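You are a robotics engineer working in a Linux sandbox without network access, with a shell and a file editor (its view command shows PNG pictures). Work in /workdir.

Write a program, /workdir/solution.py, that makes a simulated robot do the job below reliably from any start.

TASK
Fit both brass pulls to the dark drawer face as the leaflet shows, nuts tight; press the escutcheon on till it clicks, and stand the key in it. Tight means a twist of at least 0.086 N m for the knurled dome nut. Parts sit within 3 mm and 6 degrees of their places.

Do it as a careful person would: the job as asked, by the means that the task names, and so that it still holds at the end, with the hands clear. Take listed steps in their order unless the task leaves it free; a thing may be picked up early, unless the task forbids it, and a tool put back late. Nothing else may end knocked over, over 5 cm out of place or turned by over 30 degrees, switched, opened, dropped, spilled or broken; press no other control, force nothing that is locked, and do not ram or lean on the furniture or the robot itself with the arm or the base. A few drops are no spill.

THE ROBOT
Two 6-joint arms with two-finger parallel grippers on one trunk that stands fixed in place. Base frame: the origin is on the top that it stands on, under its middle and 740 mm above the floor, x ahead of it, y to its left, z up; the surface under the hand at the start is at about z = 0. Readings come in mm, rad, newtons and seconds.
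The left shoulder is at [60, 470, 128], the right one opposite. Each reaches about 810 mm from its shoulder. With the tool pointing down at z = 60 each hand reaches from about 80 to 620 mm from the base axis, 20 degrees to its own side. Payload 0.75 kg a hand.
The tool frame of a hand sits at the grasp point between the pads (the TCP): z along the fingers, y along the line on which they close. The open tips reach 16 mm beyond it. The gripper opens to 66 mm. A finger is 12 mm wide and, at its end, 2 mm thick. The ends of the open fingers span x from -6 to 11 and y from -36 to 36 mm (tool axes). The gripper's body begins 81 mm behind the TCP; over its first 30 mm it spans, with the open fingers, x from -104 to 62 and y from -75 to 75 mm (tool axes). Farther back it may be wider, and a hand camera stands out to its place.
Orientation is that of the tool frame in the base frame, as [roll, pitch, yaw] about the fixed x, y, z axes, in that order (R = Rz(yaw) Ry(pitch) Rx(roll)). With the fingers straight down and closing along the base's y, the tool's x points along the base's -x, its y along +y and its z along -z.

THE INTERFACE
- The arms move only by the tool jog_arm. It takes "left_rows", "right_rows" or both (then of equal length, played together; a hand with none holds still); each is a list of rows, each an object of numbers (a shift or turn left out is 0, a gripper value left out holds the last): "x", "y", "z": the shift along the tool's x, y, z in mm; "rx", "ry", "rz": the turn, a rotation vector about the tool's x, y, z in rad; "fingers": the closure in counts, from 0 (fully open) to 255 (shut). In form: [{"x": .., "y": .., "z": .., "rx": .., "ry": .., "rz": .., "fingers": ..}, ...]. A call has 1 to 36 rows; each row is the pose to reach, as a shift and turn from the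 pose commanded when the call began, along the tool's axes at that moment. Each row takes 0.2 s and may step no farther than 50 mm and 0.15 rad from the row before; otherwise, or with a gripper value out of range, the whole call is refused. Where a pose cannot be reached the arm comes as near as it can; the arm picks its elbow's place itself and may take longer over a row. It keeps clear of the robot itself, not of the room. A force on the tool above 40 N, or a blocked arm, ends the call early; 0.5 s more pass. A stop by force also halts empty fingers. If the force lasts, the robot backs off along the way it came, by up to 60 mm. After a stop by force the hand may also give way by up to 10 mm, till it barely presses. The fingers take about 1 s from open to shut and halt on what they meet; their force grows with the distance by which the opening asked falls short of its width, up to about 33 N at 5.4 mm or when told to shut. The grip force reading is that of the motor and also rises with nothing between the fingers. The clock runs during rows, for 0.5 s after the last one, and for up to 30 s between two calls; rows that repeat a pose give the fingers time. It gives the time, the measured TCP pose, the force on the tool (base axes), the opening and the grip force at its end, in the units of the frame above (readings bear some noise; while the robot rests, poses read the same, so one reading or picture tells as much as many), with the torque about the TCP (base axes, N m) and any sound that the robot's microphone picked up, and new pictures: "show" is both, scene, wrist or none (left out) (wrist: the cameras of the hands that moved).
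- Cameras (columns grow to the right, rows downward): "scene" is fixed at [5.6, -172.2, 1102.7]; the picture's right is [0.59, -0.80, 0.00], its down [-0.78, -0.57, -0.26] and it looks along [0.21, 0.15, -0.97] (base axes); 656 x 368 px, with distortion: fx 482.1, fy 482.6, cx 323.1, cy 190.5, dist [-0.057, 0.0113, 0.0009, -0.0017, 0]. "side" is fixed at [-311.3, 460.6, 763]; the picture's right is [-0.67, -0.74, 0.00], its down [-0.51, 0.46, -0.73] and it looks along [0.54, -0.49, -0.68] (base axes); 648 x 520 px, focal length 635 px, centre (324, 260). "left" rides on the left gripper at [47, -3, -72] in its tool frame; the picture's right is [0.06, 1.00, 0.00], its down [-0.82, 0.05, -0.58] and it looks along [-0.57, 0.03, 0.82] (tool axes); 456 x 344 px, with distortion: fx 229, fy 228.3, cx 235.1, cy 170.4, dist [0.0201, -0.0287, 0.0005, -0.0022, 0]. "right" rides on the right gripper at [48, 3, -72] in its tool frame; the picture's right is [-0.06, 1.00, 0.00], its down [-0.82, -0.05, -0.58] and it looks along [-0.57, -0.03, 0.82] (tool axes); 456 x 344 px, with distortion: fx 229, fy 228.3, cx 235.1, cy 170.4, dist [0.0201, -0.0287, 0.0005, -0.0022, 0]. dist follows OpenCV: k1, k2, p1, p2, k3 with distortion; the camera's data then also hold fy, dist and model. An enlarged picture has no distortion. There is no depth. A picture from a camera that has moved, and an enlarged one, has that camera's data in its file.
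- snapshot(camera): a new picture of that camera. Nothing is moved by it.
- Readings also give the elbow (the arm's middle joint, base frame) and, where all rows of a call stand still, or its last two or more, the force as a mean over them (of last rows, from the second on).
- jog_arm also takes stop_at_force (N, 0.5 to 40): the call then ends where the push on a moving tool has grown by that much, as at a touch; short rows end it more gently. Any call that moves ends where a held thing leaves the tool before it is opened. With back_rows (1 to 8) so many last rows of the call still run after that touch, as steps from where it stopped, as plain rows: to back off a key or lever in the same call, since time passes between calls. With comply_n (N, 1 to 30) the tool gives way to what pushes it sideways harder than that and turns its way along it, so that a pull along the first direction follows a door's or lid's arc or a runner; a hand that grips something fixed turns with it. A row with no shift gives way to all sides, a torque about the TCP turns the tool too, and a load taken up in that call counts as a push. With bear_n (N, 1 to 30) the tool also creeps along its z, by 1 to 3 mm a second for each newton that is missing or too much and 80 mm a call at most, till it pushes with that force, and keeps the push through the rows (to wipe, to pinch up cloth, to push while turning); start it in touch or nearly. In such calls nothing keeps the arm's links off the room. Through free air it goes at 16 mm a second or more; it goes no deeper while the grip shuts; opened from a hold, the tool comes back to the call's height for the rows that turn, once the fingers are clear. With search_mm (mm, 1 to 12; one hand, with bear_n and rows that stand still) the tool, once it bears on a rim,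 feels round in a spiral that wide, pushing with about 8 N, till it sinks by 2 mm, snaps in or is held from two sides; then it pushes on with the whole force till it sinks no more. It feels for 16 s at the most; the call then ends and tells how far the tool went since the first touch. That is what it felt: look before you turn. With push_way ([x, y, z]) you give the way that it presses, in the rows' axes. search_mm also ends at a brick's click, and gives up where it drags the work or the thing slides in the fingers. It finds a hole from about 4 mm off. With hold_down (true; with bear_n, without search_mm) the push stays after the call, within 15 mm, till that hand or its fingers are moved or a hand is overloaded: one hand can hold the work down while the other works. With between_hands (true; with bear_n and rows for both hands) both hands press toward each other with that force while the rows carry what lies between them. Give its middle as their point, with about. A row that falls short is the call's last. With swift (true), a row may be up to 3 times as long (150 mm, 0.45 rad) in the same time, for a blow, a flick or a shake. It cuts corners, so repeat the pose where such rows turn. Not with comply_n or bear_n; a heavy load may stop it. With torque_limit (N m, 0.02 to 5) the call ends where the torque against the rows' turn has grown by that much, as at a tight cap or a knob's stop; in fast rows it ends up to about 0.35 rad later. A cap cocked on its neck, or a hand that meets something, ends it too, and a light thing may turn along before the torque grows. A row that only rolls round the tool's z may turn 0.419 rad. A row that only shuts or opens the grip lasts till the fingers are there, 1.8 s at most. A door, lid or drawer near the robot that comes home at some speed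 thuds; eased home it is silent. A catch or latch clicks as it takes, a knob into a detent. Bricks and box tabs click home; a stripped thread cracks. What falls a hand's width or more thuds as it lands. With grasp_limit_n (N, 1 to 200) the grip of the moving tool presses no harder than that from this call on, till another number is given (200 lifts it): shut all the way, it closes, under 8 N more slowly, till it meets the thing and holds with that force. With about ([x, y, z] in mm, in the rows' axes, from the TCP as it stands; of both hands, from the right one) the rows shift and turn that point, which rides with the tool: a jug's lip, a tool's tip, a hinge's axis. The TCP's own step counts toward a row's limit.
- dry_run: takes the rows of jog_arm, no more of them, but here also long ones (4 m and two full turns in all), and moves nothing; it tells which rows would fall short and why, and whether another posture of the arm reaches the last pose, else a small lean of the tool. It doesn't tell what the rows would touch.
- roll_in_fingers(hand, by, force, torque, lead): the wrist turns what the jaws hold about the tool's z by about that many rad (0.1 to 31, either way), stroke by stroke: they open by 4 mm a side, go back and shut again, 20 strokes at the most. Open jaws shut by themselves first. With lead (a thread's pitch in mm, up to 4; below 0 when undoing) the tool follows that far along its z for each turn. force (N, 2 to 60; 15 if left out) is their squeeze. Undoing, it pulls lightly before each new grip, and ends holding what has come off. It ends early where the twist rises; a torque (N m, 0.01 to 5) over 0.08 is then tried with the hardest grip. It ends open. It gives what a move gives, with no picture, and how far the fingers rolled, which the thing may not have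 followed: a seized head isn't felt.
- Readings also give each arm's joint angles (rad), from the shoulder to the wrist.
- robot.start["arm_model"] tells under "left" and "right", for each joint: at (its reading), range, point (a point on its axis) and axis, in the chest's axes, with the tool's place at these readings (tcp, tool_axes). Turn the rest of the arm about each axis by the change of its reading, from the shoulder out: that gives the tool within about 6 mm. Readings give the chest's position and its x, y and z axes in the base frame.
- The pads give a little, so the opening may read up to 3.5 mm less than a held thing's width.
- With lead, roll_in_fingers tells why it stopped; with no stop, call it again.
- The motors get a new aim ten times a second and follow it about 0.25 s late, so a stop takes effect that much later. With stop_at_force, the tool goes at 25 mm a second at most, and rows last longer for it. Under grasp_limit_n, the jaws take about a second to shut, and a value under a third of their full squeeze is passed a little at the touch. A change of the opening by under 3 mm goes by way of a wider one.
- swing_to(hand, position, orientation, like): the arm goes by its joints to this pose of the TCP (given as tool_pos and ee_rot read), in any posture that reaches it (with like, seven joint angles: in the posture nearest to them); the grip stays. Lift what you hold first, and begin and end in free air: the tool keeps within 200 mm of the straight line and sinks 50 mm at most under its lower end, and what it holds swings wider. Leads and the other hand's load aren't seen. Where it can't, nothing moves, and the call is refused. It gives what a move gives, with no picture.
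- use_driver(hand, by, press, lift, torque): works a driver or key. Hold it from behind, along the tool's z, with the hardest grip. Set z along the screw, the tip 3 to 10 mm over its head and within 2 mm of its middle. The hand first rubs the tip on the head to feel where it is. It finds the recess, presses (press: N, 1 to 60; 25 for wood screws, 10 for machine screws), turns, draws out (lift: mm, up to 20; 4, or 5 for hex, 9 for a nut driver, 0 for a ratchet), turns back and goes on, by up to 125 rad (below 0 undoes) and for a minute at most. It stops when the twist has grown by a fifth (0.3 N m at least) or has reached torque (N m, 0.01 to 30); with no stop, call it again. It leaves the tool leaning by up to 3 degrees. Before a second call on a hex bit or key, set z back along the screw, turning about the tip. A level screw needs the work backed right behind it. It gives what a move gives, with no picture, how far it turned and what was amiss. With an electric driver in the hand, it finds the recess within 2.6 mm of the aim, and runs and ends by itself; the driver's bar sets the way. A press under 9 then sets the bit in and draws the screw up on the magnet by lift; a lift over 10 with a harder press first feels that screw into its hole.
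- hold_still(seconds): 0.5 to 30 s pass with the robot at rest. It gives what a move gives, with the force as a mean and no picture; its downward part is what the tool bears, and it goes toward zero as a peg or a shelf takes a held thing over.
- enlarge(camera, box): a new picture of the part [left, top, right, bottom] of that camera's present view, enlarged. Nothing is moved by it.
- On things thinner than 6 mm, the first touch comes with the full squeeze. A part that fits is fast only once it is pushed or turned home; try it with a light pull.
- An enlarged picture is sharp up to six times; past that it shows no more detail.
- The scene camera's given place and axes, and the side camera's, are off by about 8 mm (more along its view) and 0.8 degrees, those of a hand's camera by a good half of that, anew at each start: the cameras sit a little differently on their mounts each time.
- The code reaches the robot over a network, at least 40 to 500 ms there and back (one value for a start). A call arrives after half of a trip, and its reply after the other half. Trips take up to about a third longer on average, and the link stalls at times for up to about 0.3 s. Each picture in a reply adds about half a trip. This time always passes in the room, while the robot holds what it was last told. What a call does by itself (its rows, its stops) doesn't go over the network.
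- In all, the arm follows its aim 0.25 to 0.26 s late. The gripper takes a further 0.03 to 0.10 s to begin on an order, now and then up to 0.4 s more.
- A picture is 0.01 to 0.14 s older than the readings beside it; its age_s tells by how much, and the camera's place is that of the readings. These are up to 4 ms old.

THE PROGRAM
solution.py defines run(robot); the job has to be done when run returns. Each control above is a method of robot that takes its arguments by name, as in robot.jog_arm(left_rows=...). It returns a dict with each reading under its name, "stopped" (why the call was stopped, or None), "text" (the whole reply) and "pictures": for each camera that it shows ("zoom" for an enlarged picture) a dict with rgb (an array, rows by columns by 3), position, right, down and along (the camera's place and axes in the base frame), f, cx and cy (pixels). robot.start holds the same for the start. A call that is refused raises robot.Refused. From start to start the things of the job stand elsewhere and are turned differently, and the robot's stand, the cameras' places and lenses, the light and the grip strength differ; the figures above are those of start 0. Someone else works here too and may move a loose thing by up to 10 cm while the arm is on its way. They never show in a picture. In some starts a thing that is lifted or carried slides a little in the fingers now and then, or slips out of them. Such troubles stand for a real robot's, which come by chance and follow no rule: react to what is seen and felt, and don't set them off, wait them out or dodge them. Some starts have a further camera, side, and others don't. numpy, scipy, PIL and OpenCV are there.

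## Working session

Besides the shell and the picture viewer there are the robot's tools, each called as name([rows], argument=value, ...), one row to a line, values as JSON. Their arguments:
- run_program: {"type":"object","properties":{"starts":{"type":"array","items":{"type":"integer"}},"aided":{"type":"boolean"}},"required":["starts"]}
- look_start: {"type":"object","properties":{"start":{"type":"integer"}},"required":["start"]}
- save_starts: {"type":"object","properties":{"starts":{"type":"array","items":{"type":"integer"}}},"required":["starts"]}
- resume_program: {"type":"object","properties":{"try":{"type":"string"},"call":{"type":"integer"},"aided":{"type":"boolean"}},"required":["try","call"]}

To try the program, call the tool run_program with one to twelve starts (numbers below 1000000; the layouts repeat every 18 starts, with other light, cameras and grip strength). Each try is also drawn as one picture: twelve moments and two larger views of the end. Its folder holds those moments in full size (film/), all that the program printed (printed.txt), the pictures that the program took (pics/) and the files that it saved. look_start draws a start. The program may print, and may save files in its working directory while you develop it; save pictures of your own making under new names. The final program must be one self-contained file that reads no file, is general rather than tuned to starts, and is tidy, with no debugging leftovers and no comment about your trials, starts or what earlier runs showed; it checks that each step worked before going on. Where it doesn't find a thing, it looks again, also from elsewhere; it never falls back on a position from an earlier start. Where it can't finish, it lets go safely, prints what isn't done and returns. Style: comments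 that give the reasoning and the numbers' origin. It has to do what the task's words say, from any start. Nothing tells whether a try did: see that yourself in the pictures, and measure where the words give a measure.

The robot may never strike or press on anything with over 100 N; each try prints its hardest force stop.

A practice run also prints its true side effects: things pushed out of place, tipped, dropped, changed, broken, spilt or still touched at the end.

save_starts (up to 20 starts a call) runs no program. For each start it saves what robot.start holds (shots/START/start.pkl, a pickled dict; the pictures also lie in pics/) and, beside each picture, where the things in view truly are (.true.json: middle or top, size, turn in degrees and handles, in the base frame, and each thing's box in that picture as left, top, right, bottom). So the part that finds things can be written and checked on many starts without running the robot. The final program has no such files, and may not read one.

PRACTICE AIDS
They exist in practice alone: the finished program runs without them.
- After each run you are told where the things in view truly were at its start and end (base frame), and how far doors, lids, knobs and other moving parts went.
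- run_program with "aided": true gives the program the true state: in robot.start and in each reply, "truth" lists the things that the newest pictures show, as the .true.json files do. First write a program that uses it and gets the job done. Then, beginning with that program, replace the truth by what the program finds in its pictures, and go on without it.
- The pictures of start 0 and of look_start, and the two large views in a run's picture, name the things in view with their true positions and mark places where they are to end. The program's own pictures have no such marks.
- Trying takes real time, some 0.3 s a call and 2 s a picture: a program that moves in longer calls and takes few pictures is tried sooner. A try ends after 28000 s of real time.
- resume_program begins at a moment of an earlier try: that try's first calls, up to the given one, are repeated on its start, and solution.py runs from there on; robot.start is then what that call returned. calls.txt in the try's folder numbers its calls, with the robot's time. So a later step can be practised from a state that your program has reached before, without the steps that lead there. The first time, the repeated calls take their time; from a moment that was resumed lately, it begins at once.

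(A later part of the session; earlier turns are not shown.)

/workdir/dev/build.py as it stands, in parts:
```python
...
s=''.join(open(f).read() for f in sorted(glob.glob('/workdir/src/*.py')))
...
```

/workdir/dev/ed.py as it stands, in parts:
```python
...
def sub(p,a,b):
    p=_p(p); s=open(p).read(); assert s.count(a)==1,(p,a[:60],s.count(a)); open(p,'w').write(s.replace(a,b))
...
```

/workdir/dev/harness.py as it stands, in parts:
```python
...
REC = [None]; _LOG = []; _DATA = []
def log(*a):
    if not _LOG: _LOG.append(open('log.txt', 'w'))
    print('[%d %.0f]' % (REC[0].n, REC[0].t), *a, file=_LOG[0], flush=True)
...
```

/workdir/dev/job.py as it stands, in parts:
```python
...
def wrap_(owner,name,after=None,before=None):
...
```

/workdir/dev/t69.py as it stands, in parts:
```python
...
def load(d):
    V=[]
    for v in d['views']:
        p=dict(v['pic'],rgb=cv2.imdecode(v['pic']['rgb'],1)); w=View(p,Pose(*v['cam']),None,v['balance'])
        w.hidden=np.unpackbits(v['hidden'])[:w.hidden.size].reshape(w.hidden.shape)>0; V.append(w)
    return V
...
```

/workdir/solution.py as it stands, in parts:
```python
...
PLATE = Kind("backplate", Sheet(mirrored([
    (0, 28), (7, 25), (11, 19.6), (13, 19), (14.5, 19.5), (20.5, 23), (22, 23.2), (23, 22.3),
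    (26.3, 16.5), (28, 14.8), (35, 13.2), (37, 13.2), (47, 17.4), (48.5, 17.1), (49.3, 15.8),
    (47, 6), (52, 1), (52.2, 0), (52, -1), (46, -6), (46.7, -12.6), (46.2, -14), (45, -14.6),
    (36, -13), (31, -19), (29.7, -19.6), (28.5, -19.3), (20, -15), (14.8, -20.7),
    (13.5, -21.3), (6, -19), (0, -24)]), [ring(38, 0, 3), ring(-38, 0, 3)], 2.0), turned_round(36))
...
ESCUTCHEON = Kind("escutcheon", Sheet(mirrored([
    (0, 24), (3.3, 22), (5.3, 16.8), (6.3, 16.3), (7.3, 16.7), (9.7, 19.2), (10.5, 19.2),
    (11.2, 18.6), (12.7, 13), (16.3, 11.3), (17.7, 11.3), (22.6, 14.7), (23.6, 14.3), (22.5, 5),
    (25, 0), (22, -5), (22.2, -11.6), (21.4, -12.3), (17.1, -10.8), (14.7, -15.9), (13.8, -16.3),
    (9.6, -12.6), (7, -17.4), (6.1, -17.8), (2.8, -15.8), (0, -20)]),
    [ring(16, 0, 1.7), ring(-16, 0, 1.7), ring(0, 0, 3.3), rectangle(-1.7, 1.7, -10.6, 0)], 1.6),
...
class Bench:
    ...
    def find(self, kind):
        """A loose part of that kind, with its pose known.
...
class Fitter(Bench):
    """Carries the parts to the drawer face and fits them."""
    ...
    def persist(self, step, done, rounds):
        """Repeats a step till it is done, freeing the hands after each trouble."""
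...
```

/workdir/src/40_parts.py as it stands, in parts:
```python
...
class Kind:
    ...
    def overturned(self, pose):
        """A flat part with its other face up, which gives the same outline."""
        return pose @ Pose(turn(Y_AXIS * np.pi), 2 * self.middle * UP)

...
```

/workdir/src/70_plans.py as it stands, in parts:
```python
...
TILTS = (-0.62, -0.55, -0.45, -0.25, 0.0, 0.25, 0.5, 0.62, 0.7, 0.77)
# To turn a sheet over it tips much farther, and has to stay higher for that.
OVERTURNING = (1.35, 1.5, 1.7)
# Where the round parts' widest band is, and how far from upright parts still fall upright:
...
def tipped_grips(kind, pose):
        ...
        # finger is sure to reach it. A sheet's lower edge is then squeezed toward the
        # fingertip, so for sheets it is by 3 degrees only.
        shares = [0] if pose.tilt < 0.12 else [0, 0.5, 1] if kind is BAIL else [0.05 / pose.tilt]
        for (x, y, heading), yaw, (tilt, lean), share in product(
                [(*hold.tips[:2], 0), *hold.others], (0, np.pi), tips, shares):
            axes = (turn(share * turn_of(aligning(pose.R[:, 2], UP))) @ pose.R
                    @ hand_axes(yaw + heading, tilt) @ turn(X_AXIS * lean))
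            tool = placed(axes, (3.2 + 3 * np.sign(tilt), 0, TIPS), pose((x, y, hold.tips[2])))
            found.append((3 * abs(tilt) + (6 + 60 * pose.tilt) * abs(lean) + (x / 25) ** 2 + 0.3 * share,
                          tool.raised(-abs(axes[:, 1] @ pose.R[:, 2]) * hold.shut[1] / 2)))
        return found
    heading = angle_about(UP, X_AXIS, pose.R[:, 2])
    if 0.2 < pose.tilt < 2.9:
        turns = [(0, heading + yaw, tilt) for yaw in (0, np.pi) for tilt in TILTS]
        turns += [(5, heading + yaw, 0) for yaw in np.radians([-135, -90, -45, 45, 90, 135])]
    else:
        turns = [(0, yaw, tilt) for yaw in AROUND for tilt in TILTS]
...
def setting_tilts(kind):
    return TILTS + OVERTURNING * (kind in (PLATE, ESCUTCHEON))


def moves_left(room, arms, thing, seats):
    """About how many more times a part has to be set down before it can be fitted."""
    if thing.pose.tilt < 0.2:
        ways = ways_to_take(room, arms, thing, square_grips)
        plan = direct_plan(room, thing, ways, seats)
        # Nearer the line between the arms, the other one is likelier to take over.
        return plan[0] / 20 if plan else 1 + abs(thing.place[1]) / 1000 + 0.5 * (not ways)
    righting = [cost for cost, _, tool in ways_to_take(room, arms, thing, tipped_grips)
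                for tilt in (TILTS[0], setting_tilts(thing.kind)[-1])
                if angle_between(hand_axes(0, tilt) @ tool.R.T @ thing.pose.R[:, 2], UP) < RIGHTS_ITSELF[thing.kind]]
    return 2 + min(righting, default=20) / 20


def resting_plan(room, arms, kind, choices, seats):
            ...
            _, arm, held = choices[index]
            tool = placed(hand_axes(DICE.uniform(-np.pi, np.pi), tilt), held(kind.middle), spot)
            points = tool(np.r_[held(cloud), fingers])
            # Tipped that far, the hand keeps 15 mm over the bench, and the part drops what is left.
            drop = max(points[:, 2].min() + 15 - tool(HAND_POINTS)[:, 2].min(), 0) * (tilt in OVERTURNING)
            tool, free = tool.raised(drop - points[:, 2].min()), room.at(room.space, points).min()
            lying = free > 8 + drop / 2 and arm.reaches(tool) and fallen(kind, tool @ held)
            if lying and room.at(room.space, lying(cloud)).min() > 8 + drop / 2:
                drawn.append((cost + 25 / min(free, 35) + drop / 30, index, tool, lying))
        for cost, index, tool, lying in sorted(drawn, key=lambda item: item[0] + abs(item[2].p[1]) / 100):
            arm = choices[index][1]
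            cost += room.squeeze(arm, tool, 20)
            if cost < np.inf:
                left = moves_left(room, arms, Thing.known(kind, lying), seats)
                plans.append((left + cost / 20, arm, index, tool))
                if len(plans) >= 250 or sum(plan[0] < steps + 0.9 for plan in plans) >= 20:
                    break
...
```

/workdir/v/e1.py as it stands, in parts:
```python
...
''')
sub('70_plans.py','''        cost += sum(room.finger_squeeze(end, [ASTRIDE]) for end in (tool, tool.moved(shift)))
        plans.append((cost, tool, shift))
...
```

```bash
cd /workdir; cat src/50_arm.py
```

```text
# ---------------------------------------------------------------- the arm

# Link lengths from the robot's arm model; the upper arm is cranked by CRANK rad.
UPPER_ARM, FOREARM, HAND, CRANK = 305.9, 300.0, 199.8, 0.1959
# The model's joint ranges less 0.05 rad for offsets and lag, with the elbow up and short
# of straight, and the wrist bent downward. Joints are counted alike on both arms.
LOWEST = np.array([-3.0, -1.76, 0.5, -3.0, 0.15, -3.0])
HIGHEST = np.array([3.0, 1.17, 3.05, 3.0, 2.15, 3.0])
TIPS = 16.0             # the fingertips' z in the tool frame
WIDEST = 66.0


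def forward(q):
    """The tool's pose as seen from the shoulder."""
    plane = turn(UP * q[0])
    upper, fore = q[1] + CRANK, q[1] + q[2]
    wrist = plane @ (UPPER_ARM * np.sin(upper) + FOREARM * np.sin(fore), 0,
                     UPPER_ARM * np.cos(upper) + FOREARM * np.cos(fore))
    axes = plane @ turn(Y_AXIS * fore) @ turn(UP * q[3]) @ turn(Y_AXIS * q[4]) @ turn(UP * q[5])
    return Pose(axes, wrist + HAND * axes[:, 2])


def backward(pose):
    """The joints for such a pose; if it is too far, the arm points at it, all but straight."""
    wrist = pose.p - HAND * pose.R[:, 2]
    bend = np.arccos(np.clip((wrist @ wrist - UPPER_ARM ** 2 - FOREARM ** 2)
                             / (2 * UPPER_ARM * FOREARM), -1, np.cos(0.13)))
    upper = (np.arctan2(length(wrist[:2]), wrist[2])
             - np.arctan2(FOREARM * np.sin(bend), UPPER_ARM + FOREARM * np.cos(bend)))
    waist = np.arctan2(wrist[1], wrist[0])
    rest = (turn(UP * waist) @ turn(Y_AXIS * (upper + bend))).T @ pose.R
    return np.array([waist, upper - CRANK, bend + CRANK, np.arctan2(rest[1, 2], rest[0, 2]),
                     np.arccos(np.clip(rest[2, 2], -1, 1)), np.arctan2(rest[2, 1], -rest[2, 0])])


def lag(q, way):
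    """By how much the soft joints rest beyond their command, when last moved that way.

    Weight makes shoulder and elbow sag, and friction holds every joint back; the
    figures are in rad, fitted to where the arm comes to rest in many postures."""
    shoulder = 0.016 * np.sin(q[1] + CRANK) + 0.010 * np.sin(q[1] + q[2])
    return (np.array([0, shoulder, 0.011 * np.sin(q[1] + q[2]), 0, 0, 0])
            - way * np.array([0.0045, 0.0025 + 0.56 * abs(shoulder), 0.009, 0.002, 0.002, 0.006]))


def given_camera(picture):
    return Pose(orthonormal(np.c_[picture["right"], picture["down"], picture["along"]]), picture["position"])


def finger_rim(gap, side, height=30.0):
    """A finger's outline as the hand's camera sees it, in the tool frame.

    It runs down the inner far edge, along the 10 mm tip and up the outer near
    edge; the slopes were fitted to enlarged pictures of the fingers."""
    y = gap / 2
    return np.array([(-1.8 - 0.355 * height, y + 0.096 * height, TIPS - height),
                     (-1.8, y, TIPS), (8.2, y, TIPS), (8.2, y + 1.5, TIPS),
                     (8.2 + 0.187 * height, y + 1.5 + 0.47 * height, TIPS - height)]) * (1, side, 1)


class Arm:
    """One arm: where it truly is, and how to get it to a pose in spite of its soft joints."""

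    def __init__(self, robot, name, sounds):
        self.robot, self.name, self.sounds = robot, name, sounds
        start = robot.start
        self.shoulder = np.add(start["chest position"], start["arm_model"][name]["point"][1])
        self.side = np.sign(self.shoulder[1])
        self.offsets = np.zeros(6)          # true joint angles less those read
        self.base = Pose(p=self.shoulder)   # where the shoulder truly is
        self.learned = np.zeros((2, 6))     # further lag, moving backward and forward
        self.bias = np.zeros(3)             # of the position reading, against the pictures' data
        self.balance = np.ones(3)           # gains that undo the camera's colour cast
        self.frictions = [0.12]             # what the wrist's roll has read when turning freely, in N m
        self.load = np.zeros((0, 3))        # points of what it holds, in the tool frame
        self.read(start)
        self.aim = self.q - lag(self.q, 0)  # the joints' command
        # Where the readings put the camera on the hand (the place is their mean over
        # many turns of the wrist), and where it truly sits.
        picture = start["pictures"][name]
        self.given_mount = Pose(self.tool.R.T @ given_camera(picture).R, (47.5, -2.85 * self.side, -71.7))
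        self.mount = self.given_mount
        self.whole = View(picture, None)    # for its lens

    # -- where it is

    def read(self, reply):
        """The pose reads finer than the joints do, so the joints are taken from it."""
        self.reply = reply
        axes = Rotation.from_euler("xyz", reply[self.name + "_ee_rot"]).as_matrix()
        self.q = backward(Pose(axes, reply[self.name + "_tool_pos"] + self.bias - self.shoulder))
        self.gap = reply[self.name + "_finger_gap"]
        self.twist = reply[self.name + "_torque"][2]

    def ask(self, control, **arguments):
        """Calls one of the robot's controls, and notes the sounds that it reports."""
        try:
            reply = control(**arguments)
        except self.robot.Refused as refusal:
            raise Trouble(f"the {self.name} arm refused a call: {refusal}") from refusal
        self.sounds += re.findall(r"\w+", " ".join(re.findall(r"^heard:(.*)", reply["text"], re.MULTILINE)))
        return reply

    def tool_at(self, q):
        return self.base @ forward(q + self.offsets)

    @property
    def tool(self):
        return self.tool_at(self.q)

    def solve(self, pose):
        q = backward(self.base.inverse() @ pose) - self.offsets
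        q[5] = wrap(q[5])
        return q

    def over(self, pose, point):
        """How much higher a point (tool axes) is than the pose would have it."""
        return float(self.tool(point)[2] - pose(point)[2])

    def reaches(self, pose):
        q = self.solve(pose)
        return bool(np.all((q > LOWEST) & (q < HIGHEST)))

    # -- what it sees

    def look(self, point=None, size=0.0):
        """A picture from the hand; given a point, enlarged to about size mm round it."""
        if point is None:
            picture = self.ask(self.robot.snapshot, camera=self.name)["pictures"][self.name]
        else:
            local = self.tool.inverse()(point)
            half = self.whole.lens[0, 0] * size / length(local - self.mount.p) / 2
            half = np.clip(half / self.whole.size[1], 1 / 12, 1 / 2) * self.whole.size
            centre = np.clip(self.whole.pixels(local, self.mount), half, self.whole.size - half)
            box = np.r_[centre - half, centre + half].tolist()
            picture = self.ask(self.robot.enlarge, camera=self.name, box=box)["pictures"]["zoom"]
        # The picture's own data are later and steadier than the last reading.
        tool = given_camera(picture) @ self.given_mount.inverse()
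        bias = tool.p - self.reply[self.name + "_tool_pos"]
        self.bias += 0.25 * np.clip(bias - self.bias, -1, 1)
        self.q = backward(tool.moved(-self.shoulder))
        view = View(picture, self.tool @ self.mount, self.q, self.balance, bias)
        self.hide_fingers(view, self.gap)
        return view

    def hide_fingers(self, view, gap):
        """Marks the pixels behind the fingers and their carriages."""
        mask = np.zeros(view.hidden.shape, np.uint8)
        for side in (-1, 1):
            rim = np.r_[finger_rim(gap, side, 75)[:-1], finger_rim(gap, side, 46)[-1:]]
            rim = np.r_[rim, rim[[-1, 0]] + (0, 90 * side, 0)]
            rim = np.concatenate([np.linspace(a, b, 8) for a, b in zip(rim, np.roll(rim, -1, 0))])
            cv2.fillPoly(mask, [np.int32(np.rint(view.pixels(rim, self.mount)))], 1)
        view.hidden = grown(mask, 1 + view.zoom)

    # -- how it moves

    def jog(self, rows, aim, may_stop=(), **options):
        """Plays rows that end at the joint command aim, and tells whether they were stopped.
        That is trouble, unless the reason has one of the words in may_stop."""
        self.read(self.ask(self.robot.jog_arm, **{self.name + "_rows": rows}, **options))
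        stopped = self.reply["stopped"]
        # After a stop the robot holds the measured pose, making up for the sag itself.
        self.aim = self.q - lag(self.q, 0) if stopped else aim
        if stopped and not any(words in stopped for words in may_stop):
            raise Trouble(f"the {self.name} arm stopped: {stopped}")
        return bool(stopped)

    def row(self, aim):
        """A joint command as a row, which counts from the pose commanded before."""
        step = forward(self.aim).inverse() @ forward(aim)
        return dict(zip(("x", "y", "z", "rx", "ry", "rz"), np.r_[step.p, turn_of(step.R)].tolist()))

    def send(self, aims, **fingers):
        """Plays joint commands, in as few calls as will hold them."""
        while len(aims):
            rows = []
            for aim in aims[:36]:
                rows.append(self.row(aim) | fingers)
                if length([rows[-1][axis] for axis in ("rx", "ry", "rz")]) > 2.9:
                    break       # beyond half a turn the vector flips
            self.jog(rows, aims[len(rows) - 1])
            aims = aims[len(rows):]

    def is_allowed(self, pose):
        """Whether the robot lets the hand go there. It keeps it up to 200 mm from its own foot."""
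        out = (pose.p - self.shoulder) * (1, 1, 0)
        if length(out) > 215:
            return True
        # The dry run keeps quiet about a pose that is missed by up to 4 mm.
        q = self.solve(pose.moved(-4 * unit(out)))
        rows = [self.row(aim) for aim in np.linspace(self.aim, q - lag(q, 0), 5)[1:]]
        verdict = self.ask(self.robot.dry_run, **{self.name + "_rows": rows})
        return str(len(rows)) not in verdict.get(self.name + " hand would fall short", "").split("(")[0]

    def roll(self, angle, step=0.4, **options):
        """Turns the last joint alone; positive is clockwise with the fingers down."""
        rows = [{"rz": float(a)} for a in np.linspace(0, angle, int(np.ceil(abs(angle) / step)) + 1)[1:]]
        return self.jog(rows + rows[-1:], self.aim + angle * np.eye(6)[5], **options)

    def aim_for(self, q, way):
        """The command that brings the joints to q, each moving its way (-1, 0 or 1)."""
        return q - lag(q, way) - ((1 - way) * self.learned[0] + (1 + way) * self.learned[1]) / 2

    def follow(self, path, rest=2, learn=False):
        """Moves through joint angles; a joint that need not move is left unloaded.

        The arm needs about a second to come to rest, so rest rows repeat the end.
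        With learn, what it then still lacks is added to later commands."""
        aims, before = [self.aim], self.q
        for q in path:
            way = np.sign(q - before) * (np.abs(q - before) > 0.0004)
            aim = self.aim_for(q, way)
            step = forward(aims[-1]).inverse() @ forward(aim)
            # A row may go 50 mm and 0.15 rad.
            parts = int(max(length(step.p) / 46, length(turn_of(step.R)) / 0.14,
                            np.abs(aim - aims[-1]).max() / 0.2)) + 1
            aims.extend(np.linspace(aims[-1], aim, parts + 1)[1:])
            before = q
        self.send(aims[1:] + aims[-1:] * rest)
        if learn:
            self.learned += 0.5 * np.clip(self.q - before, -0.008, 0.008) * (way == [[-1], [1]])
            self.learned = np.clip(self.learned, -0.015, 0.015)

    def line(self, start, pose, step=36.0):
        """Joint angles from joints start to the pose, eased at both ends.

        The tool keeps evenly to its height and to its distance from the shoulder, so
        it neither dips on the way nor cuts in close to the arm's own foot."""
        end = np.clip(self.solve(pose), LOWEST, HIGHEST)
        ends = [self.tool_at(q).p - self.shoulder for q in (start, end)]
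        first, last = (np.array([length(p[:2]), np.arctan2(p[1], p[0]), p[2]]) for p in ends)
        turns = np.abs(end - start)
        rows = max(length(ends[1] - ends[0]) / step,
                   (turns[0] + turns[3:].max()) / 0.13 if turns[3:].max() > 0.3 else 0)
        speeds = np.minimum(np.arange(1, int(rows) + 2 + (rows > 1)), 2.0)
        speeds = np.minimum(speeds, speeds[::-1])
        path = []
        for part in np.cumsum(speeds) / speeds.sum():
            # Turning as the joints would keeps the wrist's roll within its range.
            even = start + (end - start) * part
            radius, heading, height = first + (last - first) * part
            place = self.shoulder + (radius * np.cos(heading), radius * np.sin(heading), height)
            q = self.solve(Pose(self.tool_at(even).R, place))
            path.append(np.clip(even + wrap(q - even), LOWEST, HIGHEST))
        return path

    def path_through(self, poses, step=36.0):
        path = [self.q]
        for pose in poses:
            path += self.line(path[-1], pose, step)
        return path[1:]

    def move(self, *poses, step=36.0, rest=2):
        self.follow(self.path_through(poses, step), rest)

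    def anchor(self):
        """Makes the command known exactly, by giving one afresh. Only in free air."""
        aim = self.aim_for(self.q, np.zeros(6))
        pose = forward(aim).moved(self.shoulder)
        self.read(self.ask(self.robot.swing_to, hand=self.name, position=pose.p.tolist(),
                           orientation=Rotation.from_matrix(pose.R).as_euler("xyz").tolist(),
                           like=list(self.reply[self.name + "_joint angles"])))
        self.aim = aim

    def levers(self, q, point):
        """How a point that rides with the tool moves with each of the three big joints."""
        here = self.tool_at(q)(point)
        return np.array([(self.tool_at(q + 1e-4 * e)(point) - here) / 1e-4 for e in np.eye(6)[:3]]).T

    def lifted(self, q, point, height):
        """The joints q with the shoulder alone turned so that a point rises by that height."""
        q, wanted = q.copy(), self.tool_at(q)(point)[2] + height
        for _ in range(2):
            q[1] += (wanted - self.tool_at(q)(point)[2]) / self.levers(q, point)[2, 1]
        return q

    def poised(self, pose, point, height):
        """The pose from which the shoulder alone lowers a point by that height to the given pose."""
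        return self.tool_at(self.lifted(self.solve(pose), point, height))

    def pinned(self, pose, point, slack):
        """Joints that put a point (tool axes) where the pose has it.

        The wrist joints stick and then jump by 0.008 rad, or 1.6 mm at the fingers. Those
        within slack (rad) stay as they are, and the big joints make up for them."""
        q = self.solve(pose)
        q[3:] = np.where(np.abs(q - self.q)[3:] < slack, self.q[3:], q[3:])
        for _ in range(2):
            q[:3] += np.linalg.solve(self.levers(q, point), pose(point) - self.tool_at(q)(point))
        return q

    def settle(self, pose, point, above, within=0.5):
        """Holds a point above where the pose has it, so that the shoulder alone, in
        lowering it, takes it there to within so many mm.

        The joints move in jerks, so each try lands afresh, about a millimetre off.
        What counts as near enough therefore grows from try to try."""
        window = np.clip(0.6 * above, 1.5, 2.5)
        for allowed in within + 0.08 * np.arange(16):
            goal = self.lifted(self.pinned(pose, point, 0.024 * allowed), point, above)
            height = self.over(pose, point)
            miss = length(self.tool_at(self.lifted(self.q, point, -height))(point) - pose(point))
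            if miss < allowed and abs(height - above) < window and np.all(goal[3:] == self.q[3:]):
                return
            # A joint that is good enough is left alone.
            levers = self.levers(goal, point)
            sideways = np.linalg.norm(levers[:2] - np.outer(levers[:2, 1], levers[2]) / levers[2, 1], axis=0)
            for joint in (0, 2):
                if abs(goal - self.q)[joint] * sideways[joint] < 0.65 * allowed:
                    goal[joint] = self.q[joint]
            if abs((goal - self.q)[1] * levers[2, 1]) < window - 0.8 and abs(height - above) < window:
                goal[1] = self.q[1]
            self.follow([goal], rest=3, learn=True)
        raise Trouble(f"the {self.name} arm does not come to rest where it should")

    def sink(self, depth, point, further=False):
        """Lowers a point by the shoulder alone. What it meets holds it back at little force.

        Going further, the other joints keep their commands, as each new one shakes them."""
        path = np.linspace(self.q, self.lifted(self.q, point, -depth), 2 + int(abs(depth) / 3))[1:]
        if further:
            shoulder = np.eye(6)[1]
            aims = [np.where(shoulder, self.aim_for(q, shoulder * np.sign(depth)), self.aim) for q in path]
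            self.send(aims + aims[-1:] * 2)
        else:
            self.follow(path)

    def give(self, point):
        """How far a point yields to a newton: about 1 mm at 450 mm from the shoulder,
        and less by the square nearer in."""
        return (self.levers(self.q, point)[2, 1] / 450) ** 2

    def lower(self, pose, point, push=0.0):
        """Sinks a point to the pose and push mm beyond, unless something holds it up; gives
        the height that it has left. It goes by stages, each of which presses with about 15 N."""
        stage = np.clip(15 * self.give(point), 3, 20)
        further = False
        while True:
            height = self.over(pose, point)
            depth = min(height + push, stage)
            self.sink(depth, point, further)
            if depth < stage or height - self.over(pose, point) < 0.4 * depth:
                return self.over(pose, point)
            further = True

    def relax(self):
        """Takes off the push that the soft joints keep up against what the tool touches."""
        self.follow([self.q], rest=0)

    def grip(self, gap):
        """Opens or shuts the fingers to about that gap; the table is the empty gripper's gap readings."""
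        counts = np.interp(gap, (0, 9.9, 21.9, 34.8, 50.7, WIDEST), (255, 215, 170, 120, 60, 0))
        self.send([self.aim] * 2, fingers=int(counts))
```

```bash
cd /workdir; python - <<'E'
import sys; sys.path.insert(0,'dev')
from ed import *
sub('70_plans.py',"OVERTURNING = (1.35, 1.5, 1.7)","OVERTURNING = (-1.7, -1.5, -1.35, 1.35, 1.5, 1.7)")
sub('70_plans.py',"for tilt in (TILTS[0], setting_tilts(thing.kind)[-1])","for tilt in (min(setting_tilts(thing.kind)), max(setting_tilts(thing.kind)))")
E
time python dev/w2.py 029_start90 029_start91 029_start93 2>&1 | tail -20; cat src/65_finding.py
```

```text
start90 esc [330. -95.  36.] 12 right pick t14 c0.8 bite 1.7 at [ 0. -6.  0.] set t97 part t68 low 79 [ 197. -153.] q [ 1.8  0.6  2.2 -1.5  1.7  2.8] 1s
start90 esc [170. -50.   0.] 20 right pick t26 c1.6 bite 2.0 at [ 0. -6. -1.] set t86 part t68 low 102 [ 170. -235.] q [ 1.8  0.5  2.1 -0.9  1.9 -0.5] 1s
start90 esc [170. 120.   0.] 16 right pick t36 c2.0 bite 2.5 at [ 0. -6. -1.] set t77 part t67 low 86 [ 195. -130.] q [ 1.8  0.1  2.6 -2.   1.2 -0.4] 1s
start90 bac [160. -30.   4.] 84 right pick t14 c1.7 bite 4.0 at [24.  2.  5.] set t97 part t68 low 20 [ 197. -215.] q [ 1.8  0.6  2.1 -1.1  1.9  2.7] 1s
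start91 esc [330. 104.  36.] 12 left pick t29 c1.6 bite 2.1 at [ 0. -6. -1.] set t86 part t65 low 58 [208.  42.] q [-1.6  0.5  2.3  2.1  1.3 -2.8] 1s
start91 esc [170. -50.   0.] 20 left pick t26 c1.5 bite 2.0 at [ 0. -6. -1.] set t97 part t57 low 129 [148.  82.] q [-1.7  0.3  2.6  2.4  1.5  0.2] 1s
start91 esc [170. 120.   0.] 16 left pick t14 c0.8 bite 1.7 at [ 0. -6.  0.] set t97 part t68 low 79 [182.   8.] q [-1.6  0.6  2.3  2.4  1.5 -2.9] 1s
start91 bac [160. -30.   4.] 88 right pick t32 c2.0 bite 1.6 at [3. 2. 3.] set t86 part t63 low 65 [108. 166.] q [1.3 0.6 1.7 2.5 0.8 0.5] 1s
start93 esc [331.   1.  36.] 13 left pick t14 c2.0 bite 1.7 at [-0. -6.  0.] set t97 part t68 low 127 [157. -25.] q [-1.4  0.4  2.3 -3.   1.3 -0. ] 1s
start93 esc [170. -50.   0.] 20 left pick t26 c1.5 bite 2.0 at [ 0. -6. -1.] set t97 part t57 low 129 [140.  87.] q [-1.8  0.3  2.5  2.2  1.5  0.2] 1s
start93 esc [170. 120.   0.] 16 left pick t14 c0.8 bite 1.7 at [ 0. -6.  0.] set t97 part t68 low 79 [190. -15.] q [-1.5  0.6  2.2  2.7  1.4 -3. ] 1s
start93 bac [160. -30.   4.] 84 right pick t26 c1.5 bite 2.3 at [3. 2. 4.] set t86 part t68 low 63 [123. 216.] q [1.4 0.7 1.5 2.8 0.6 0.3] 1s


# ---------------------------------------------------------------- finding parts

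class Thing:
    """Something loose: at first only a patch of metal, after a close look a known part."""

    def __init__(self, metal, points):
        self.metal, self.points = metal, thinned(points, 200)
        centre, radius = cv2.minEnclosingCircle(np.float32(points[:, :2]))
        self.place, self.size = np.r_[centre, points[:, 2].mean()], 2 * radius
        # The room that it takes. The key stands in a block 30 mm square.
        self.radius = max(radius + 4, 22 * (metal == "steel"))
        self.height = 72.0 if metal == "steel" else self.place[2] + (6 if self.size < 28 else 20)
        self.kind, self.pose, self.views = None, None, []
        self.next = False       # whether it is already on its way
        self.face_down = False  # as far as is known

    @classmethod
    def known(cls, kind, pose, views=()):
        thing = cls(kind.metal, pose(kind.shine(pose.R[2]).cloud))
        thing.kind, thing.pose, thing.views, thing.face_down = kind, pose, list(views), pose.tilt > 2
        thing.height = pose(kind.shape.cloud)[:, 2].max() + 2
        return thing

    def may_be(self, kind):
        """A patch may show only a piece of a part, be smeared by parallax, or be two parts."""
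        if self.kind or self.metal != kind.metal:
            return self.kind is kind
        return kind is KEY or 0.45 * kind.size < self.size < 2 * kind.size + 8

    def gaps(self, other):
        """How far each of the other's points is from it, as seen from above."""
        return np.linalg.norm(other.points[:, None, :2] - self.points[:, :2], axis=2).min(1)

    def covers(self, other):
        """Whether most of the other lies within a centimetre of it, as parallax may put it."""
        return self.metal == other.metal and np.median(self.gaps(other)) < 10

    def overhangs(self, other):
        return self.kind in FLAT and self.place[2] > other.place[2] + 4 and self.gaps(other).min() < 3


def metal_patches(view):
    """(metal, the height at which it is likely to lie, pixels) in a wide picture."""
    for patch in patches(closed(view.faint_brass & ~view.hidden, 3), 25):
        yield "brass", 10.0, patch
    # Steel is grey like paper and stains, but the key alone stands over brown wood.
    for patch in patches(view.steel & ~view.hidden, 25):
        around = thinned(patch, 100)[:, None] + ring(0, 0, 5, 8)
        brown, plain = view.sample(view.brown, around)
        beside = plain & ~view.sample(view.grey, around)[0]
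        if len(patch) < 1000 and beside.any() and brown[beside].mean() > 0.8:
            yield "steel", 55.0, patch


def sightings(views, room):
    """The loose things in the survey's pictures, each from its best picture."""
    found = []
    for view in views:
        border = grown(view.hidden, 3)
        border[:3] = border[-3:] = border[:, :3] = border[:, -3:] = True
        for metal, height, patch in metal_patches(view):
            if room.at(room.board, view.ground([patch.mean(0)], FACE_HEIGHT))[0]:
                height += FACE_HEIGHT - 4
            thing = Thing(metal, view.ground(patch, height))
            steepness = -unit(thing.place - view.camera.p)[2]
            if (steepness > 0.55 and 8 < thing.size < 230 and room.at(room.open, thing.place)
                    and room.in_sight(view.camera.p, thing.place, room.fixed)):
                found.append((steepness - border[patch[:, 1], patch[:, 0]].any(), thing))
    things = []
    for _, thing in sorted(found, key=lambda item: -item[0]):
        if not any(other.covers(thing) for other in things):
            things.append(thing)
    return things


def rough_poses(kind, views, patch):
    """The likeliest poses of such a part in a patch, for each way up that it may lie.

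    The pictures are laid on level planes, where they coincide at the part's own
    height, and its silhouettes are slid over them."""
    cell, silhouettes = kind.silhouettes
    place, slack = patch.place, int(max(25, (patch.size - kind.size) / 2 + 12) / cell)
    steps = np.arange(-slack - len(silhouettes[0]) // 2, slack + len(silhouettes[0]) // 2 + 1) * cell
    plane = np.stack(np.meshgrid(steps + place[0], steps + place[1], [0.0], indexing="ij"), -1)[:, :, 0]
    best = [(-1.0, None)] * len(silhouettes)
    for height in np.arange(max(place[2] - 15, 2), place[2] + 18, 4):
        shown = [view.sample(view.mask(kind.metal), view.pixels(plane + UP * height)) for view in views]
        seen = sum(plain for _, plain in shown)
        laid = np.float32(sum((metal - 0.5) * plain for metal, plain in shown) / np.maximum(seen, 1))
        for n, (axes, silhouette) in enumerate(zip(kind.attitudes, silhouettes)):
            _, match, _, (column, row) = cv2.minMaxLoc(cv2.matchTemplate(laid, silhouette, cv2.TM_CCORR))
            if match > best[n][0]:
                middle = np.r_[place[:2] + (np.array([row, column]) - slack) * cell, height]
                best[n] = match, Pose(axes, middle - axes @ middle_of(kind.shine(axes[2])))
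    best.sort(key=lambda item: -item[0])
    poses = [pose for match, pose in best if match > max(0.6 * best[0][0], 0.2)]
    return sum(([pose for pose in poses if abs(pose.tilt - tilt) < 0.1][:3]
                for tilt in {round(pose.tilt, 2) for pose in poses}), [])


def floors_under(kind, pose, views, face):
    """The heights that a small part may rest at, by the colour round it."""
    if np.all(np.abs(face.inverse()(pose.p)[:2]) < FACE_HALF) and pose.p[2] > 25:
        return [FACE_HEIGHT]
    around = pose(kind.middle) + np.c_[ring(0, 0, kind.size / 2 + 3), np.full(24, -6)]
    shown = [view.sample(view.brown, view.pixels(around)) for view in views]
    brown = np.concatenate([value[plain] for value, plain in shown] + [[0.5]]).mean()
    return [0.0] * bool(brown < 0.75) + [TRAY_HEIGHT, REST_HEIGHT] * bool(brown > 0.25)


def identify(kinds, views, patch, face):
    """(score, kind, pose) for the part in a patch; the score is that of agreement()."""
    def rated(kind, pose):
        if not kind.round:
            lean = 0.06 if kind is KEY else 0.2
            pose = refined(kind, pose, views, [4, 4, 4, lean, lean, 0.2], [5, 3, 2, 1, 0.7])
            return agreement(kind, pose, views), kind, pose
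        # Round parts lie square, but may have any heading.
        pose = refined(kind, pose, views, [3, 3, 3, 0.02, 0.02, 0.3], [3, 1.5, 0.8])
        # From above, a collar on its head differs only in being 5 mm lower.
        afloat = np.abs(kind.lowest(pose) - np.array(floors_under(kind, pose, views, face))).min()
        doubt = 0.05 * max(afloat - 1.5, 0) + 0.08 * (0.3 < pose.tilt < 1.2)     # leaning is rare
        doubt += 0.1 * (kind is NUT and pose.tilt < 1 and shows_knurl(pose, views))
        return agreement(kind, pose, views) - doubt, kind, pose

    found = [rated(kind, pose) for kind in kinds for pose in rough_poses(kind, views, patch)]
    score, kind, pose = max(found, key=lambda item: item[0], default=(0.0, None, None))
    if kind in FLAT and score < 0.85:
        # One that leans on a tray's edge is too far from level for the fit to get there.
        middle = pose(kind.middle)
        leaning = [turn(np.r_[way, 0]) @ turn(UP * pose.yaw) for way in ring(0, 0, 0.4, 6)]
        found += [rated(kind, Pose(axes, middle - axes @ kind.middle)) for axes in leaning]
    return max(found, key=lambda item: item[0], default=(0.0, None, None))


def shows_knurl(pose, views):
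    """Whether a nut lies on its side, which its outline hardly tells. Its knurl then shows
    on top as streaks. Across them the light changes over four times as abruptly as in
    most directions; on the dome it is about twice at most."""
    patch = np.moveaxis(np.mgrid[-3:3.1:0.5, -4:4.1:0.25, 0:1], 0, -1)[:, :, 0]
    ratios = []
    for view in views:
        turned = [pose(NUT.middle) + patch @ (view.camera.R @ axes).T for axes in turned_round(36)[:18]]
        light = np.log(view.sample(view.light, view.pixels(turned))[0] + 1).mean(1)
        changes = np.abs(light[:, 6:] - 2 * light[:, 3:-3] + light[:, :-6]).mean(1)
        ratios.append(changes.max() / (np.median(changes) + 1e-6))
    return np.mean(ratios) > 3.1


def shows_lugs(pose, views):
    """Whether a plate lies face up. Along its length the light changes abruptly at the
    lugs, by about a fifth; on the plain back it changes by under a twentieth."""
    patch = np.moveaxis(np.mgrid[-3.5:4:0.5, -2:2.5:0.5, 0:1], 0, -1)
    shown = [view.sample(view.light, view.pixels(pose(patch + lug))) for view, lug in product(views, LUGS)]
    changes = [np.abs(light[4:] - 2 * light[2:-2] + light[:-4]).mean() / light.mean()
               for light, plain in shown if plain.all()]
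    return not changes or np.median(changes) > 0.08


def shows_keyway(pose, views):
    """How well the dark hole in the block's top suits a key that stands so.

    The key leans in it, so the hole may be 3 mm from where the bow puts it."""
    x, y = np.mgrid[-10:10.1:0.5, -16:16.1:0.5]
    pattern = np.float32(np.clip(-KEYWAY(x, y), -0.5, 0.5) * (KEYWAY(x, y) < 2.5))[6:-6, 6:-6]
    darkness = np.zeros(x.shape, np.float32)
    for view in views:
        pixels = view.pixels(pose(np.stack([x, y, np.full(x.shape, 17.0)], -1)))
        light, plain = view.sample(view.light, pixels)
        plain &= miss_of(KEY.shining[0], pose, view.camera, view.local_rays(pixels)).reshape(x.shape) > 1
        darkness += plain * np.clip(3 - 4 * light / np.median(light), -1, 1)
    return cv2.matchTemplate(darkness, pattern, cv2.TM_CCORR).max()


def oriented(kind, pose, views, face_down=False):
    """Settles what the outline leaves open: a sheet's face, and the side of the key's bit.

    The escutcheon's faces look alike, so it is taken to lie as it did before."""
    if kind is KEY:
        return max(pose, pose @ ABOUT_FACE, key=lambda either: shows_keyway(either, views))
    face_down = not shows_lugs(pose, views) if kind is PLATE else face_down and kind is ESCUTCHEON
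    return kind.overturned(pose) if face_down else pose


def in_hand(kind, pose, view, axes, pivot):
    """(score, pose) of a held part that is about at that pose; axes are the tool's.

    The pads fix it across their faces, but it may slide and turn between them."""
    if kind is not KEY:
        turning = [0.01, 0.03, 0.001] if kind.round else [0.02, 0.04, 0.05]
        pose = refined(kind, pose, [view], [2.5, 1, 1.5] + turning, [4, 2, 1, 0.7], axes, pivot)
        return agreement(kind, pose, [view]), pose
    # Held by two points of its bow, the key swings easily and may have gone far.
    # Its bit is now in plain view, which has the last word on which side that is.
    fits = []
    for swing, either in product((-0.24, -0.12, 0, 0.12, 0.24), (pose, pose @ ABOUT_FACE)):
        R = turn(axes[:, 1] * swing) @ either.R
        fit = Pose(R, pose(pivot) - R @ pivot)
        for reaches in ([5, 3, 2], [2, 1, 0.7]):
            fit = refined(WHOLE_KEY, fit, [view], [2, 0.7, 1.5, 0.06, 0.1, 0.08], reaches, axes, pivot)
        fits.append((agreement(WHOLE_KEY, fit, [view]), fit))
    return max(fits, key=lambda item: item[0])
real	0m10.613s
user	0m10.763s
sys	0m0.053s
```

```bash
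cd /workdir; python - <<'E'
import sys; sys.path.insert(0,'dev')
from ed import *
sub('70_plans.py',"+ drop / 30, index","+ drop / 8, index")
sub('70_plans.py',"abs(lean) + (x / 25) ** 2 + 0.3 * share,","abs(lean) + (x * x + y * y / 4) / 625 + 0.3 * share,") if False else None
E
time python dev/w2.py 029_start90 029_start91 029_start93 2>&1 | tail -20; cat dev/build.py; ls dev; sed -n 1,60p dev/lib.py | head -80; ls shots/0; python - <<'E'
import json,glob
d=json.load(open(glob.glob('/workdir/shots/0/**/*scene.true.json',recursive=True)[0]))
print(str(d)[:1200])
E
```

```text
start90 esc [330. -95.  36.] 12 right pick t14 c0.8 bite 1.7 at [ 0. -6.  0.] set t97 part t68 low 79 [ 197. -153.] q [ 1.8  0.6  2.2 -1.5  1.7  2.8] 1s
start90 esc [170. -50.   0.] 20 right pick t26 c1.6 bite 2.0 at [ 0. -6. -1.] set t86 part t68 low 102 [ 170. -235.] q [ 1.8  0.5  2.1 -0.9  1.9 -0.5] 1s
start90 esc [170. 120.   0.] 16 right pick t36 c2.0 bite 2.5 at [ 0. -6. -1.] set t77 part t67 low 86 [ 195. -130.] q [ 1.8  0.1  2.6 -2.   1.2 -0.4] 1s
start90 bac [160. -30.   4.] 84 right pick t14 c1.7 bite 4.0 at [24.  2.  5.] set t97 part t68 low 20 [ 197. -215.] q [ 1.8  0.6  2.1 -1.1  1.9  2.7] 1s
start91 esc [330. 104.  36.] 12 left pick t29 c1.6 bite 2.1 at [ 0. -6. -1.] set t86 part t65 low 58 [208.  42.] q [-1.6  0.5  2.3  2.1  1.3 -2.8] 1s
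start91 esc [170. -50.   0.] 20 left pick t26 c1.5 bite 2.0 at [ 0. -6. -1.] set t86 part t68 low 102 [140.  63.] q [-1.8  0.3  2.4  1.9  1.3  0.4] 1s
start91 esc [170. 120.   0.] 16 left pick t14 c0.8 bite 1.7 at [ 0. -6.  0.] set t97 part t68 low 79 [182.   8.] q [-1.6  0.6  2.3  2.4  1.5 -2.9] 1s
start91 bac [160. -30.   4.] 88 left pick t29 c5.5 bite 2.1 at [-24.   2.   4.] set t86 part t65 low -1 [223.  71.] q [-1.6  0.5  2.4  2.   1.4 -2.9] 1s
start93 esc [331.   1.  36.] 13 left pick t14 c2.0 bite 1.7 at [-0. -6.  0.] set t97 part t68 low 127 [157. -25.] q [-1.4  0.4  2.3 -3.   1.3 -0. ] 1s
start93 esc [170. -50.   0.] 20 left pick t26 c1.5 bite 2.0 at [ 0. -6. -1.] set t86 part t68 low 102 [127.  68.] q [-1.6  0.2  2.7  2.8  1.2  0.1] 1s
start93 esc [170. 120.   0.] 16 left pick t14 c0.8 bite 1.7 at [ 0. -6.  0.] set t97 part t68 low 79 [190. -15.] q [-1.5  0.6  2.2  2.7  1.4 -3. ] 1s
start93 bac [160. -30.   4.] 84 right pick t29 c5.9 bite 2.1 at [-24.   2.   4.] set t86 part t65 low -1 [122. 167.] q [ 1.3  0.7  1.7  2.4  0.9 -2.7] 1s
# build.py [extra dev files...] -> solution.py ; with no args builds the final program
import sys,glob
s=''.join(open(f).read() for f in sorted(glob.glob('/workdir/src/*.py')))
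if len(sys.argv)>1:
    for f in ['dev/harness.py']+sys.argv[1:]: s+='\n'+open('/workdir/'+f).read()
open('/workdir/solution.py','w').write(s); compile(s,'solution.py','exec'); print(len(s.splitlines()),'lines')
_only.py
_state.py
a3.py
a4.py
base0.py
build.py
cal0.py
cal8.pkl
cal8.py
core0.py
d1.py
e1.py
e2.py
e3.py
e4.py
e40.py
e41.py
e42.py
e43.py
ed.py
fits.py
g1.py
g2.py
g3.py
g4.py
g5.py
g6.py
g7.py
geo.py
harness.py
job.py
joint.py
k1.py
k2.py
k3.py
k4.py
kin.py
kin0.py
lg.sh
lib.py
mem.py
only.py
plot.py
pp.py
res.py
resume.py
sfm.py
slide.py
t1.py
t10.py
t11.py
t12.py
t13.py
t14.py
t15.py
t16.py
t17.py
t18.py
t19.py
t2.py
t20.py
t21.py
t22.py
t23.py
t24.py
t25.py
t26.py
t27.py
t28.py
t29.py
t3.py
t30.py
t31.py
t32.py
t33.py
t34.py
t35.py
t36.py
t37.py
t38.py
t39.py
t4.py
t40.py
t41.py
t42.py
t43.py
t44.py
t45.py
t46.py
t46b.py
t47.py
t48.py
t49.py
t5.py
t50.py
t51.py
t52.py
t53.py
t54.py
t55.py
t56.py
t57.py
t58.py
t59.py
t6.py
t60.py
t61.py
t62.py
t63.py
t64.py
t65.py
t66.py
t67.py
t68.py
t69.py
t7.py
t70.py
t71.py
t72.py
t8.py
t9.py
u1.py
u10.py
u2.py
u3.py
u4.py
u5.py
u6.py
u7.py
u8.py
u9.py
vv.py
w1.py
w2.py
x1.py
x2.py
x3.py
x4.py
xlib.py
import os,sys,glob,pickle,warnings; sys.path.insert(0,'/workdir/dev')
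for _f in sorted(glob.glob('/workdir/src/*.py')): exec(compile(open(_f).read(),_f,'exec'))
from plot import plot,grid
np.set_printoptions(precision=2,suppress=True,linewidth=170)
def show(v,pts=(),lines=(),txt='',k=1):
    im=np.clip(v.rgb,0,255).astype(np.uint8)[:,:,::-1].copy()
    im[v.hidden]=im[v.hidden]//2+np.uint8([40,0,0])
    if k!=1: im=cv2.resize(im,None,fx=k,fy=k,interpolation=cv2.INTER_CUBIC)
    C=[(0,255,0),(255,0,255),(255,255,0),(0,0,255)]
    for n,P in enumerate(pts):
        for p in np.asarray(P).reshape(-1,2): cv2.circle(im,tuple(np.int32((p*k+(k-1)/2)*16).tolist()),10,C[n%4],-1,cv2.LINE_AA,4)
    for P in lines: cv2.polylines(im,[np.int32((np.asarray(P)*k+(k-1)/2)*16)],False,(0,0,255),1,cv2.LINE_AA,4)
    cv2.putText(im,txt,(3,14),0,.45,(0,255,0),1); return im
def stream(f):
    out=[]
    with open(f,'rb') as h:
        while True:
            try: out.append(pickle.load(h))
            except EOFError: return out
def unpack(r):
    r=dict(r)
    if r.get('pictures'): r['pictures']={k:dict(p,rgb=cv2.imdecode(p['rgb'],1)) for k,p in r['pictures'].items()}
    return r
class Fake:
    def __init__(s,start): s.start=start
def shot(n): return pickle.load(open('/workdir/shots/%d/start.pkl'%n,'rb'))
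def load_views(run,CAMQ=True):
    R=stream('/workdir/runs/%s/rec.pkl'%run); D=stream('/workdir/runs/%s/data.pkl'%run); st=unpack(R[0][2])
    arms=[Arm(Fake(st),h,[]) for h in('left','right')]; out={a:[] for a in arms}
    for d in D:
        if d['tag']=='view':
            a=arms[d['arm']=='right']; p=list(unpack(R[d['n']][2])['pictures'].values())[0]
            if CAMQ:
                M=Pose(turn((-.4902,-.4612,1.4594) if a.side>0 else (-.4696,-.4979,1.5742)),(47.47,-a.side*2.85,-71.7))
                d['q']=backward((Pose(orthonormal(np.c_[p['right'],p['down'],p['along']]),p['position'])@M.inverse()).moved(-a.shoulder))
            v=View(p,a.tool_at(d['q'])@a.mount,d['q']); v.what=d['what']; a.hide_fingers(v,66); out[a].append(v)
    return arms,out
def calibrated(s):
    arms,V=load_views('008_start%d'%s); A,R,p=pickle.load(open('/workdir/v/cal%d.pkl'%s,'rb'))
    for a,(o,r,mR,mp) in zip(arms,A):
        a.offsets,a.rise,a.mount=o,r,Pose(mR,mp)
        for v in V[a]: v.camera=a.tool_at(v.joints)@a.mount; a.hide_fingers(v,66)
    return arms,V,Pose(R,p)
class Run:
    """A recorded try: its views with the cameras they had, and the calibrated state."""
    def __init__(s,name):
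        s.name=name; s.R=sum((stream(f) for f in sorted(glob.glob('/workdir/runs/%s/rec*.pkl'%name))),[]); s.D=stream('/workdir/runs/%s/data.pkl'%name)
        s.start=unpack(s.R[0][2]); s.n=int(name.split('start')[1]); s.V={d['n']:d for d in s.D if d['tag']=='view'}
        st=[d for d in s.D if d['tag']=='state']
        if st:
            st=st[0]
            if os.path.exists('/workdir/v/st_%s.pkl'%name): st=pickle.load(open('/workdir/v/st_%s.pkl'%name,'rb'))
            s.face=Pose(*st['face']); s.learned_at=st['n']
            if 'left' not in (s.start.get('pictures') or {}): s.start=unpack(stream(sorted(glob.glob('/workdir/runs/*_start%d/rec.pkl'%s.n))[0])[0][2]) if s.n>19 else shot(s.n)
            s.arms=[Arm(Fake(s.start),h,[]) for h in('left','right')]
            for a,(o,r,R,p,b,bias,l,g) in zip(s.arms,st['arms']): a.offsets,a.base,a.mount,a.balance=o,(Pose(*r) if isinstance(r,tuple) else Pose(p=a.shoulder+UP*r)),Pose(R,p),b
    def view(s,n):
        d=s.V[n]; a=s.arms[d['arm']=='right']; p=list(unpack(s.R[n][2])['pictures'].values())[0]
        v=View(p,a.tool_at(d['q'])@a.mount,d['q'],a.balance); a.hide_fingers(v,d['gap']); v.arm=a; v.n=n; return v
    def tagged(s,tag): return [d for d in s.D if d['tag']==tag]
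pics
start.pkl
{'time_s': 0.0, 'things': [{'name': 'brass backplate', 'centre': [264.0, 273.0, 22.0], 'size': [100.0, 50.0, 6.0], 'yaw': -91.0, 'tilt': 0, 'foot_top_z': [19.0, 25.0], 'box': [218, 106, 257, 137]}, {'name': 'brass bail', 'centre': [182.0, 193.0, 3.0], 'size': [72.0, 45.0, 8.0], 'yaw': 118.0, 'tilt': 3, 'foot_top_z': [-2.0, 9.0], 'box': [228, 158, 256, 178]}, {'name': 'brass backplate', 'centre': [344.0, 230.0, 22.0], 'size': [100.0, 50.0, 6.0], 'yaw': -106.0, 'tilt': 0, 'foot_top_z': [19.0, 25.0], 'box': [255, 89, 287, 124]}, {'name': 'brass bail', 'centre': [193.0, 348.0, 3.0], 'size': [72.0, 45.0, 8.0], 'yaw': 79.0, 'tilt': 3, 'foot_top_z': [-2.0, 9.0], 'box': [182, 116, 209, 144]}, {'name': 'brass pivot collar', 'centre': [232.0, -111.0, 6.0], 'size': [18.0, 18.0, 12.0], 'yaw': 123.0, 'tilt': 0, 'foot_top_z': [0.0, 13.0], 'box': [353, 220, 362, 227]}, {'name': 'brass pivot collar', 'centre': [338.0, -319.0, 15.0], 'size': [18.0, 18.0, 12.0], 'yaw': -172.0, 'tilt': 0, 'foot_top_z': [9.0, 22.0], 'box': [453, 235, 461, 243]}, {'name': 'brass pivot collar', 'centre': [433.0, -373.0, 6.0], 'size': [18.0, 18.0, 12.0], 'yaw': 175.0, 'tilt': 0, 'foot_top_z': [0.0, 13.0]}, {'name': 'bras
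real	0m11.049s
user	0m11.173s
sys	0m0.092s
```

```bash
cd /workdir; cat dev/harness.py | head -60; cat > dev/flip.py <<'E'
def _tr(kind):
    for t in (REC[0].last.get('truth') or {}).get('things',[]) if isinstance(REC[0].last.get('truth'),dict) else (REC[0].last.get('truth') or []):
        if kind.name[:5] in t['name']: log('   TRUTH',t['name'],t['centre'],t['yaw'],t['tilt'])
def work(self):
    self.persist(self.prepare, lambda: self.seats, 3)
    kind = ESCUTCHEON if self.which else PLATE
    for n in range(1):
        thing=self.find(kind); _tr(kind)
        thing.pose=kind.overturned(thing.pose); thing.face_down=True
        _o=globals()['oriented']
        self.persist(partial(self.advance,kind),lambda:not (thing in self.things and thing.face_down) and not any(t.kind is kind and t.face_down for t in self.things),6)
    log('FLIPPED')
    seats=self.seats[kind]
    self.persist(partial(self.advance, kind), lambda: not seats, 14)
Fitter.work=work
wrap_(Bench,'examine',lambda r,b,t:[_tr(k) for k in ((ESCUTCHEON,) if b.which else (PLATE,))])
_i=Fitter.__init__
def _init2(s,robot):
    _i(s,robot); s.which = not any(np.allclose(robot.start['left_tool_pos'],p,atol=.3) for p in PLATES)
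Fitter.__init__=_init2
E
python - <<'E'
import pickle
P=[list(pickle.load(open('/workdir/shots/%d/start.pkl'%n,'rb'))['left_tool_pos']) for n in (5,6,7)]
open('/workdir/dev/flip.py','a').write('PLATES=%r\n'%[[float(x) for x in p] for p in P])
E
tail -2 dev/flip.py; cp solution.py v/solution_030b.py; python dev/build.py dev/job.py dev/flip.py
```

```text
# ======== development only ========
import pickle, time, traceback, sys, base64, zlib
np.set_printoptions(precision=2, suppress=True, linewidth=170)
class Rec:
    """Records every reply; pictures go in as PNG."""
    def __init__(s, robot):
        s._r = robot; s.start = robot.start; s.Refused = robot.Refused; s._f = open('rec.pkl', 'wb'); s.n = 0; s.t = 0; s.k = 0
        s._put('start', {}, robot.start)
    def _put(s, name, kw, r):
        r = dict(r)
        if r.get('pictures'):
            r['pictures'] = {k: dict(p, rgb=cv2.imencode('.png', p['rgb'], [cv2.IMWRITE_PNG_COMPRESSION, 1])[1]) for k, p in r['pictures'].items()}
        s.t = r.get('time_s', s.t)
        if s._f.tell() > 35e6: s.k += 1; s._f = open('rec%d.pkl' % s.k, 'wb')
        pickle.dump((name, kw, r), s._f); s._f.flush()
    def __getattr__(s, name):
        def call(**kw):
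            r = s.last = getattr(s._r, name)(**kw); s.n += 1; s._put(name, kw, r); return r
        return call
REC = [None]; _LOG = []; _DATA = []
def log(*a):
    if not _LOG: _LOG.append(open('log.txt', 'w'))
    print('[%d %.0f]' % (REC[0].n, REC[0].t), *a, file=_LOG[0], flush=True)
def keep(tag, **kw):
    if not _DATA: _DATA.append(open('data.pkl', 'wb'))
    pickle.dump(dict(kw, tag=tag, n=REC[0].n), _DATA[0]); _DATA[0].flush()
_follow = Arm.follow
def _follow_logged(s, path, rest=2, learn=False):
    kw = dict(rest=rest, learn=learn)
    q0 = s.q; learned = s.learned.copy()
    try: _follow(s, path, **kw)
    finally: keep('follow', arm=s.name, q0=q0, path=np.array(path), aim=s.aim, q=s.q, learned=learned, kw=kw, F=s.reply[s.name + '_contact_force'], T=s.reply[s.name + '_torque'])
Arm.follow = _follow_logged
Fitter.__init__=_init2
PLATES=[[318.2, 155.3, 262.6], [305.4, 179.1, 269.8], [288.5, 0.3, 227.1]]
2784 lines
```

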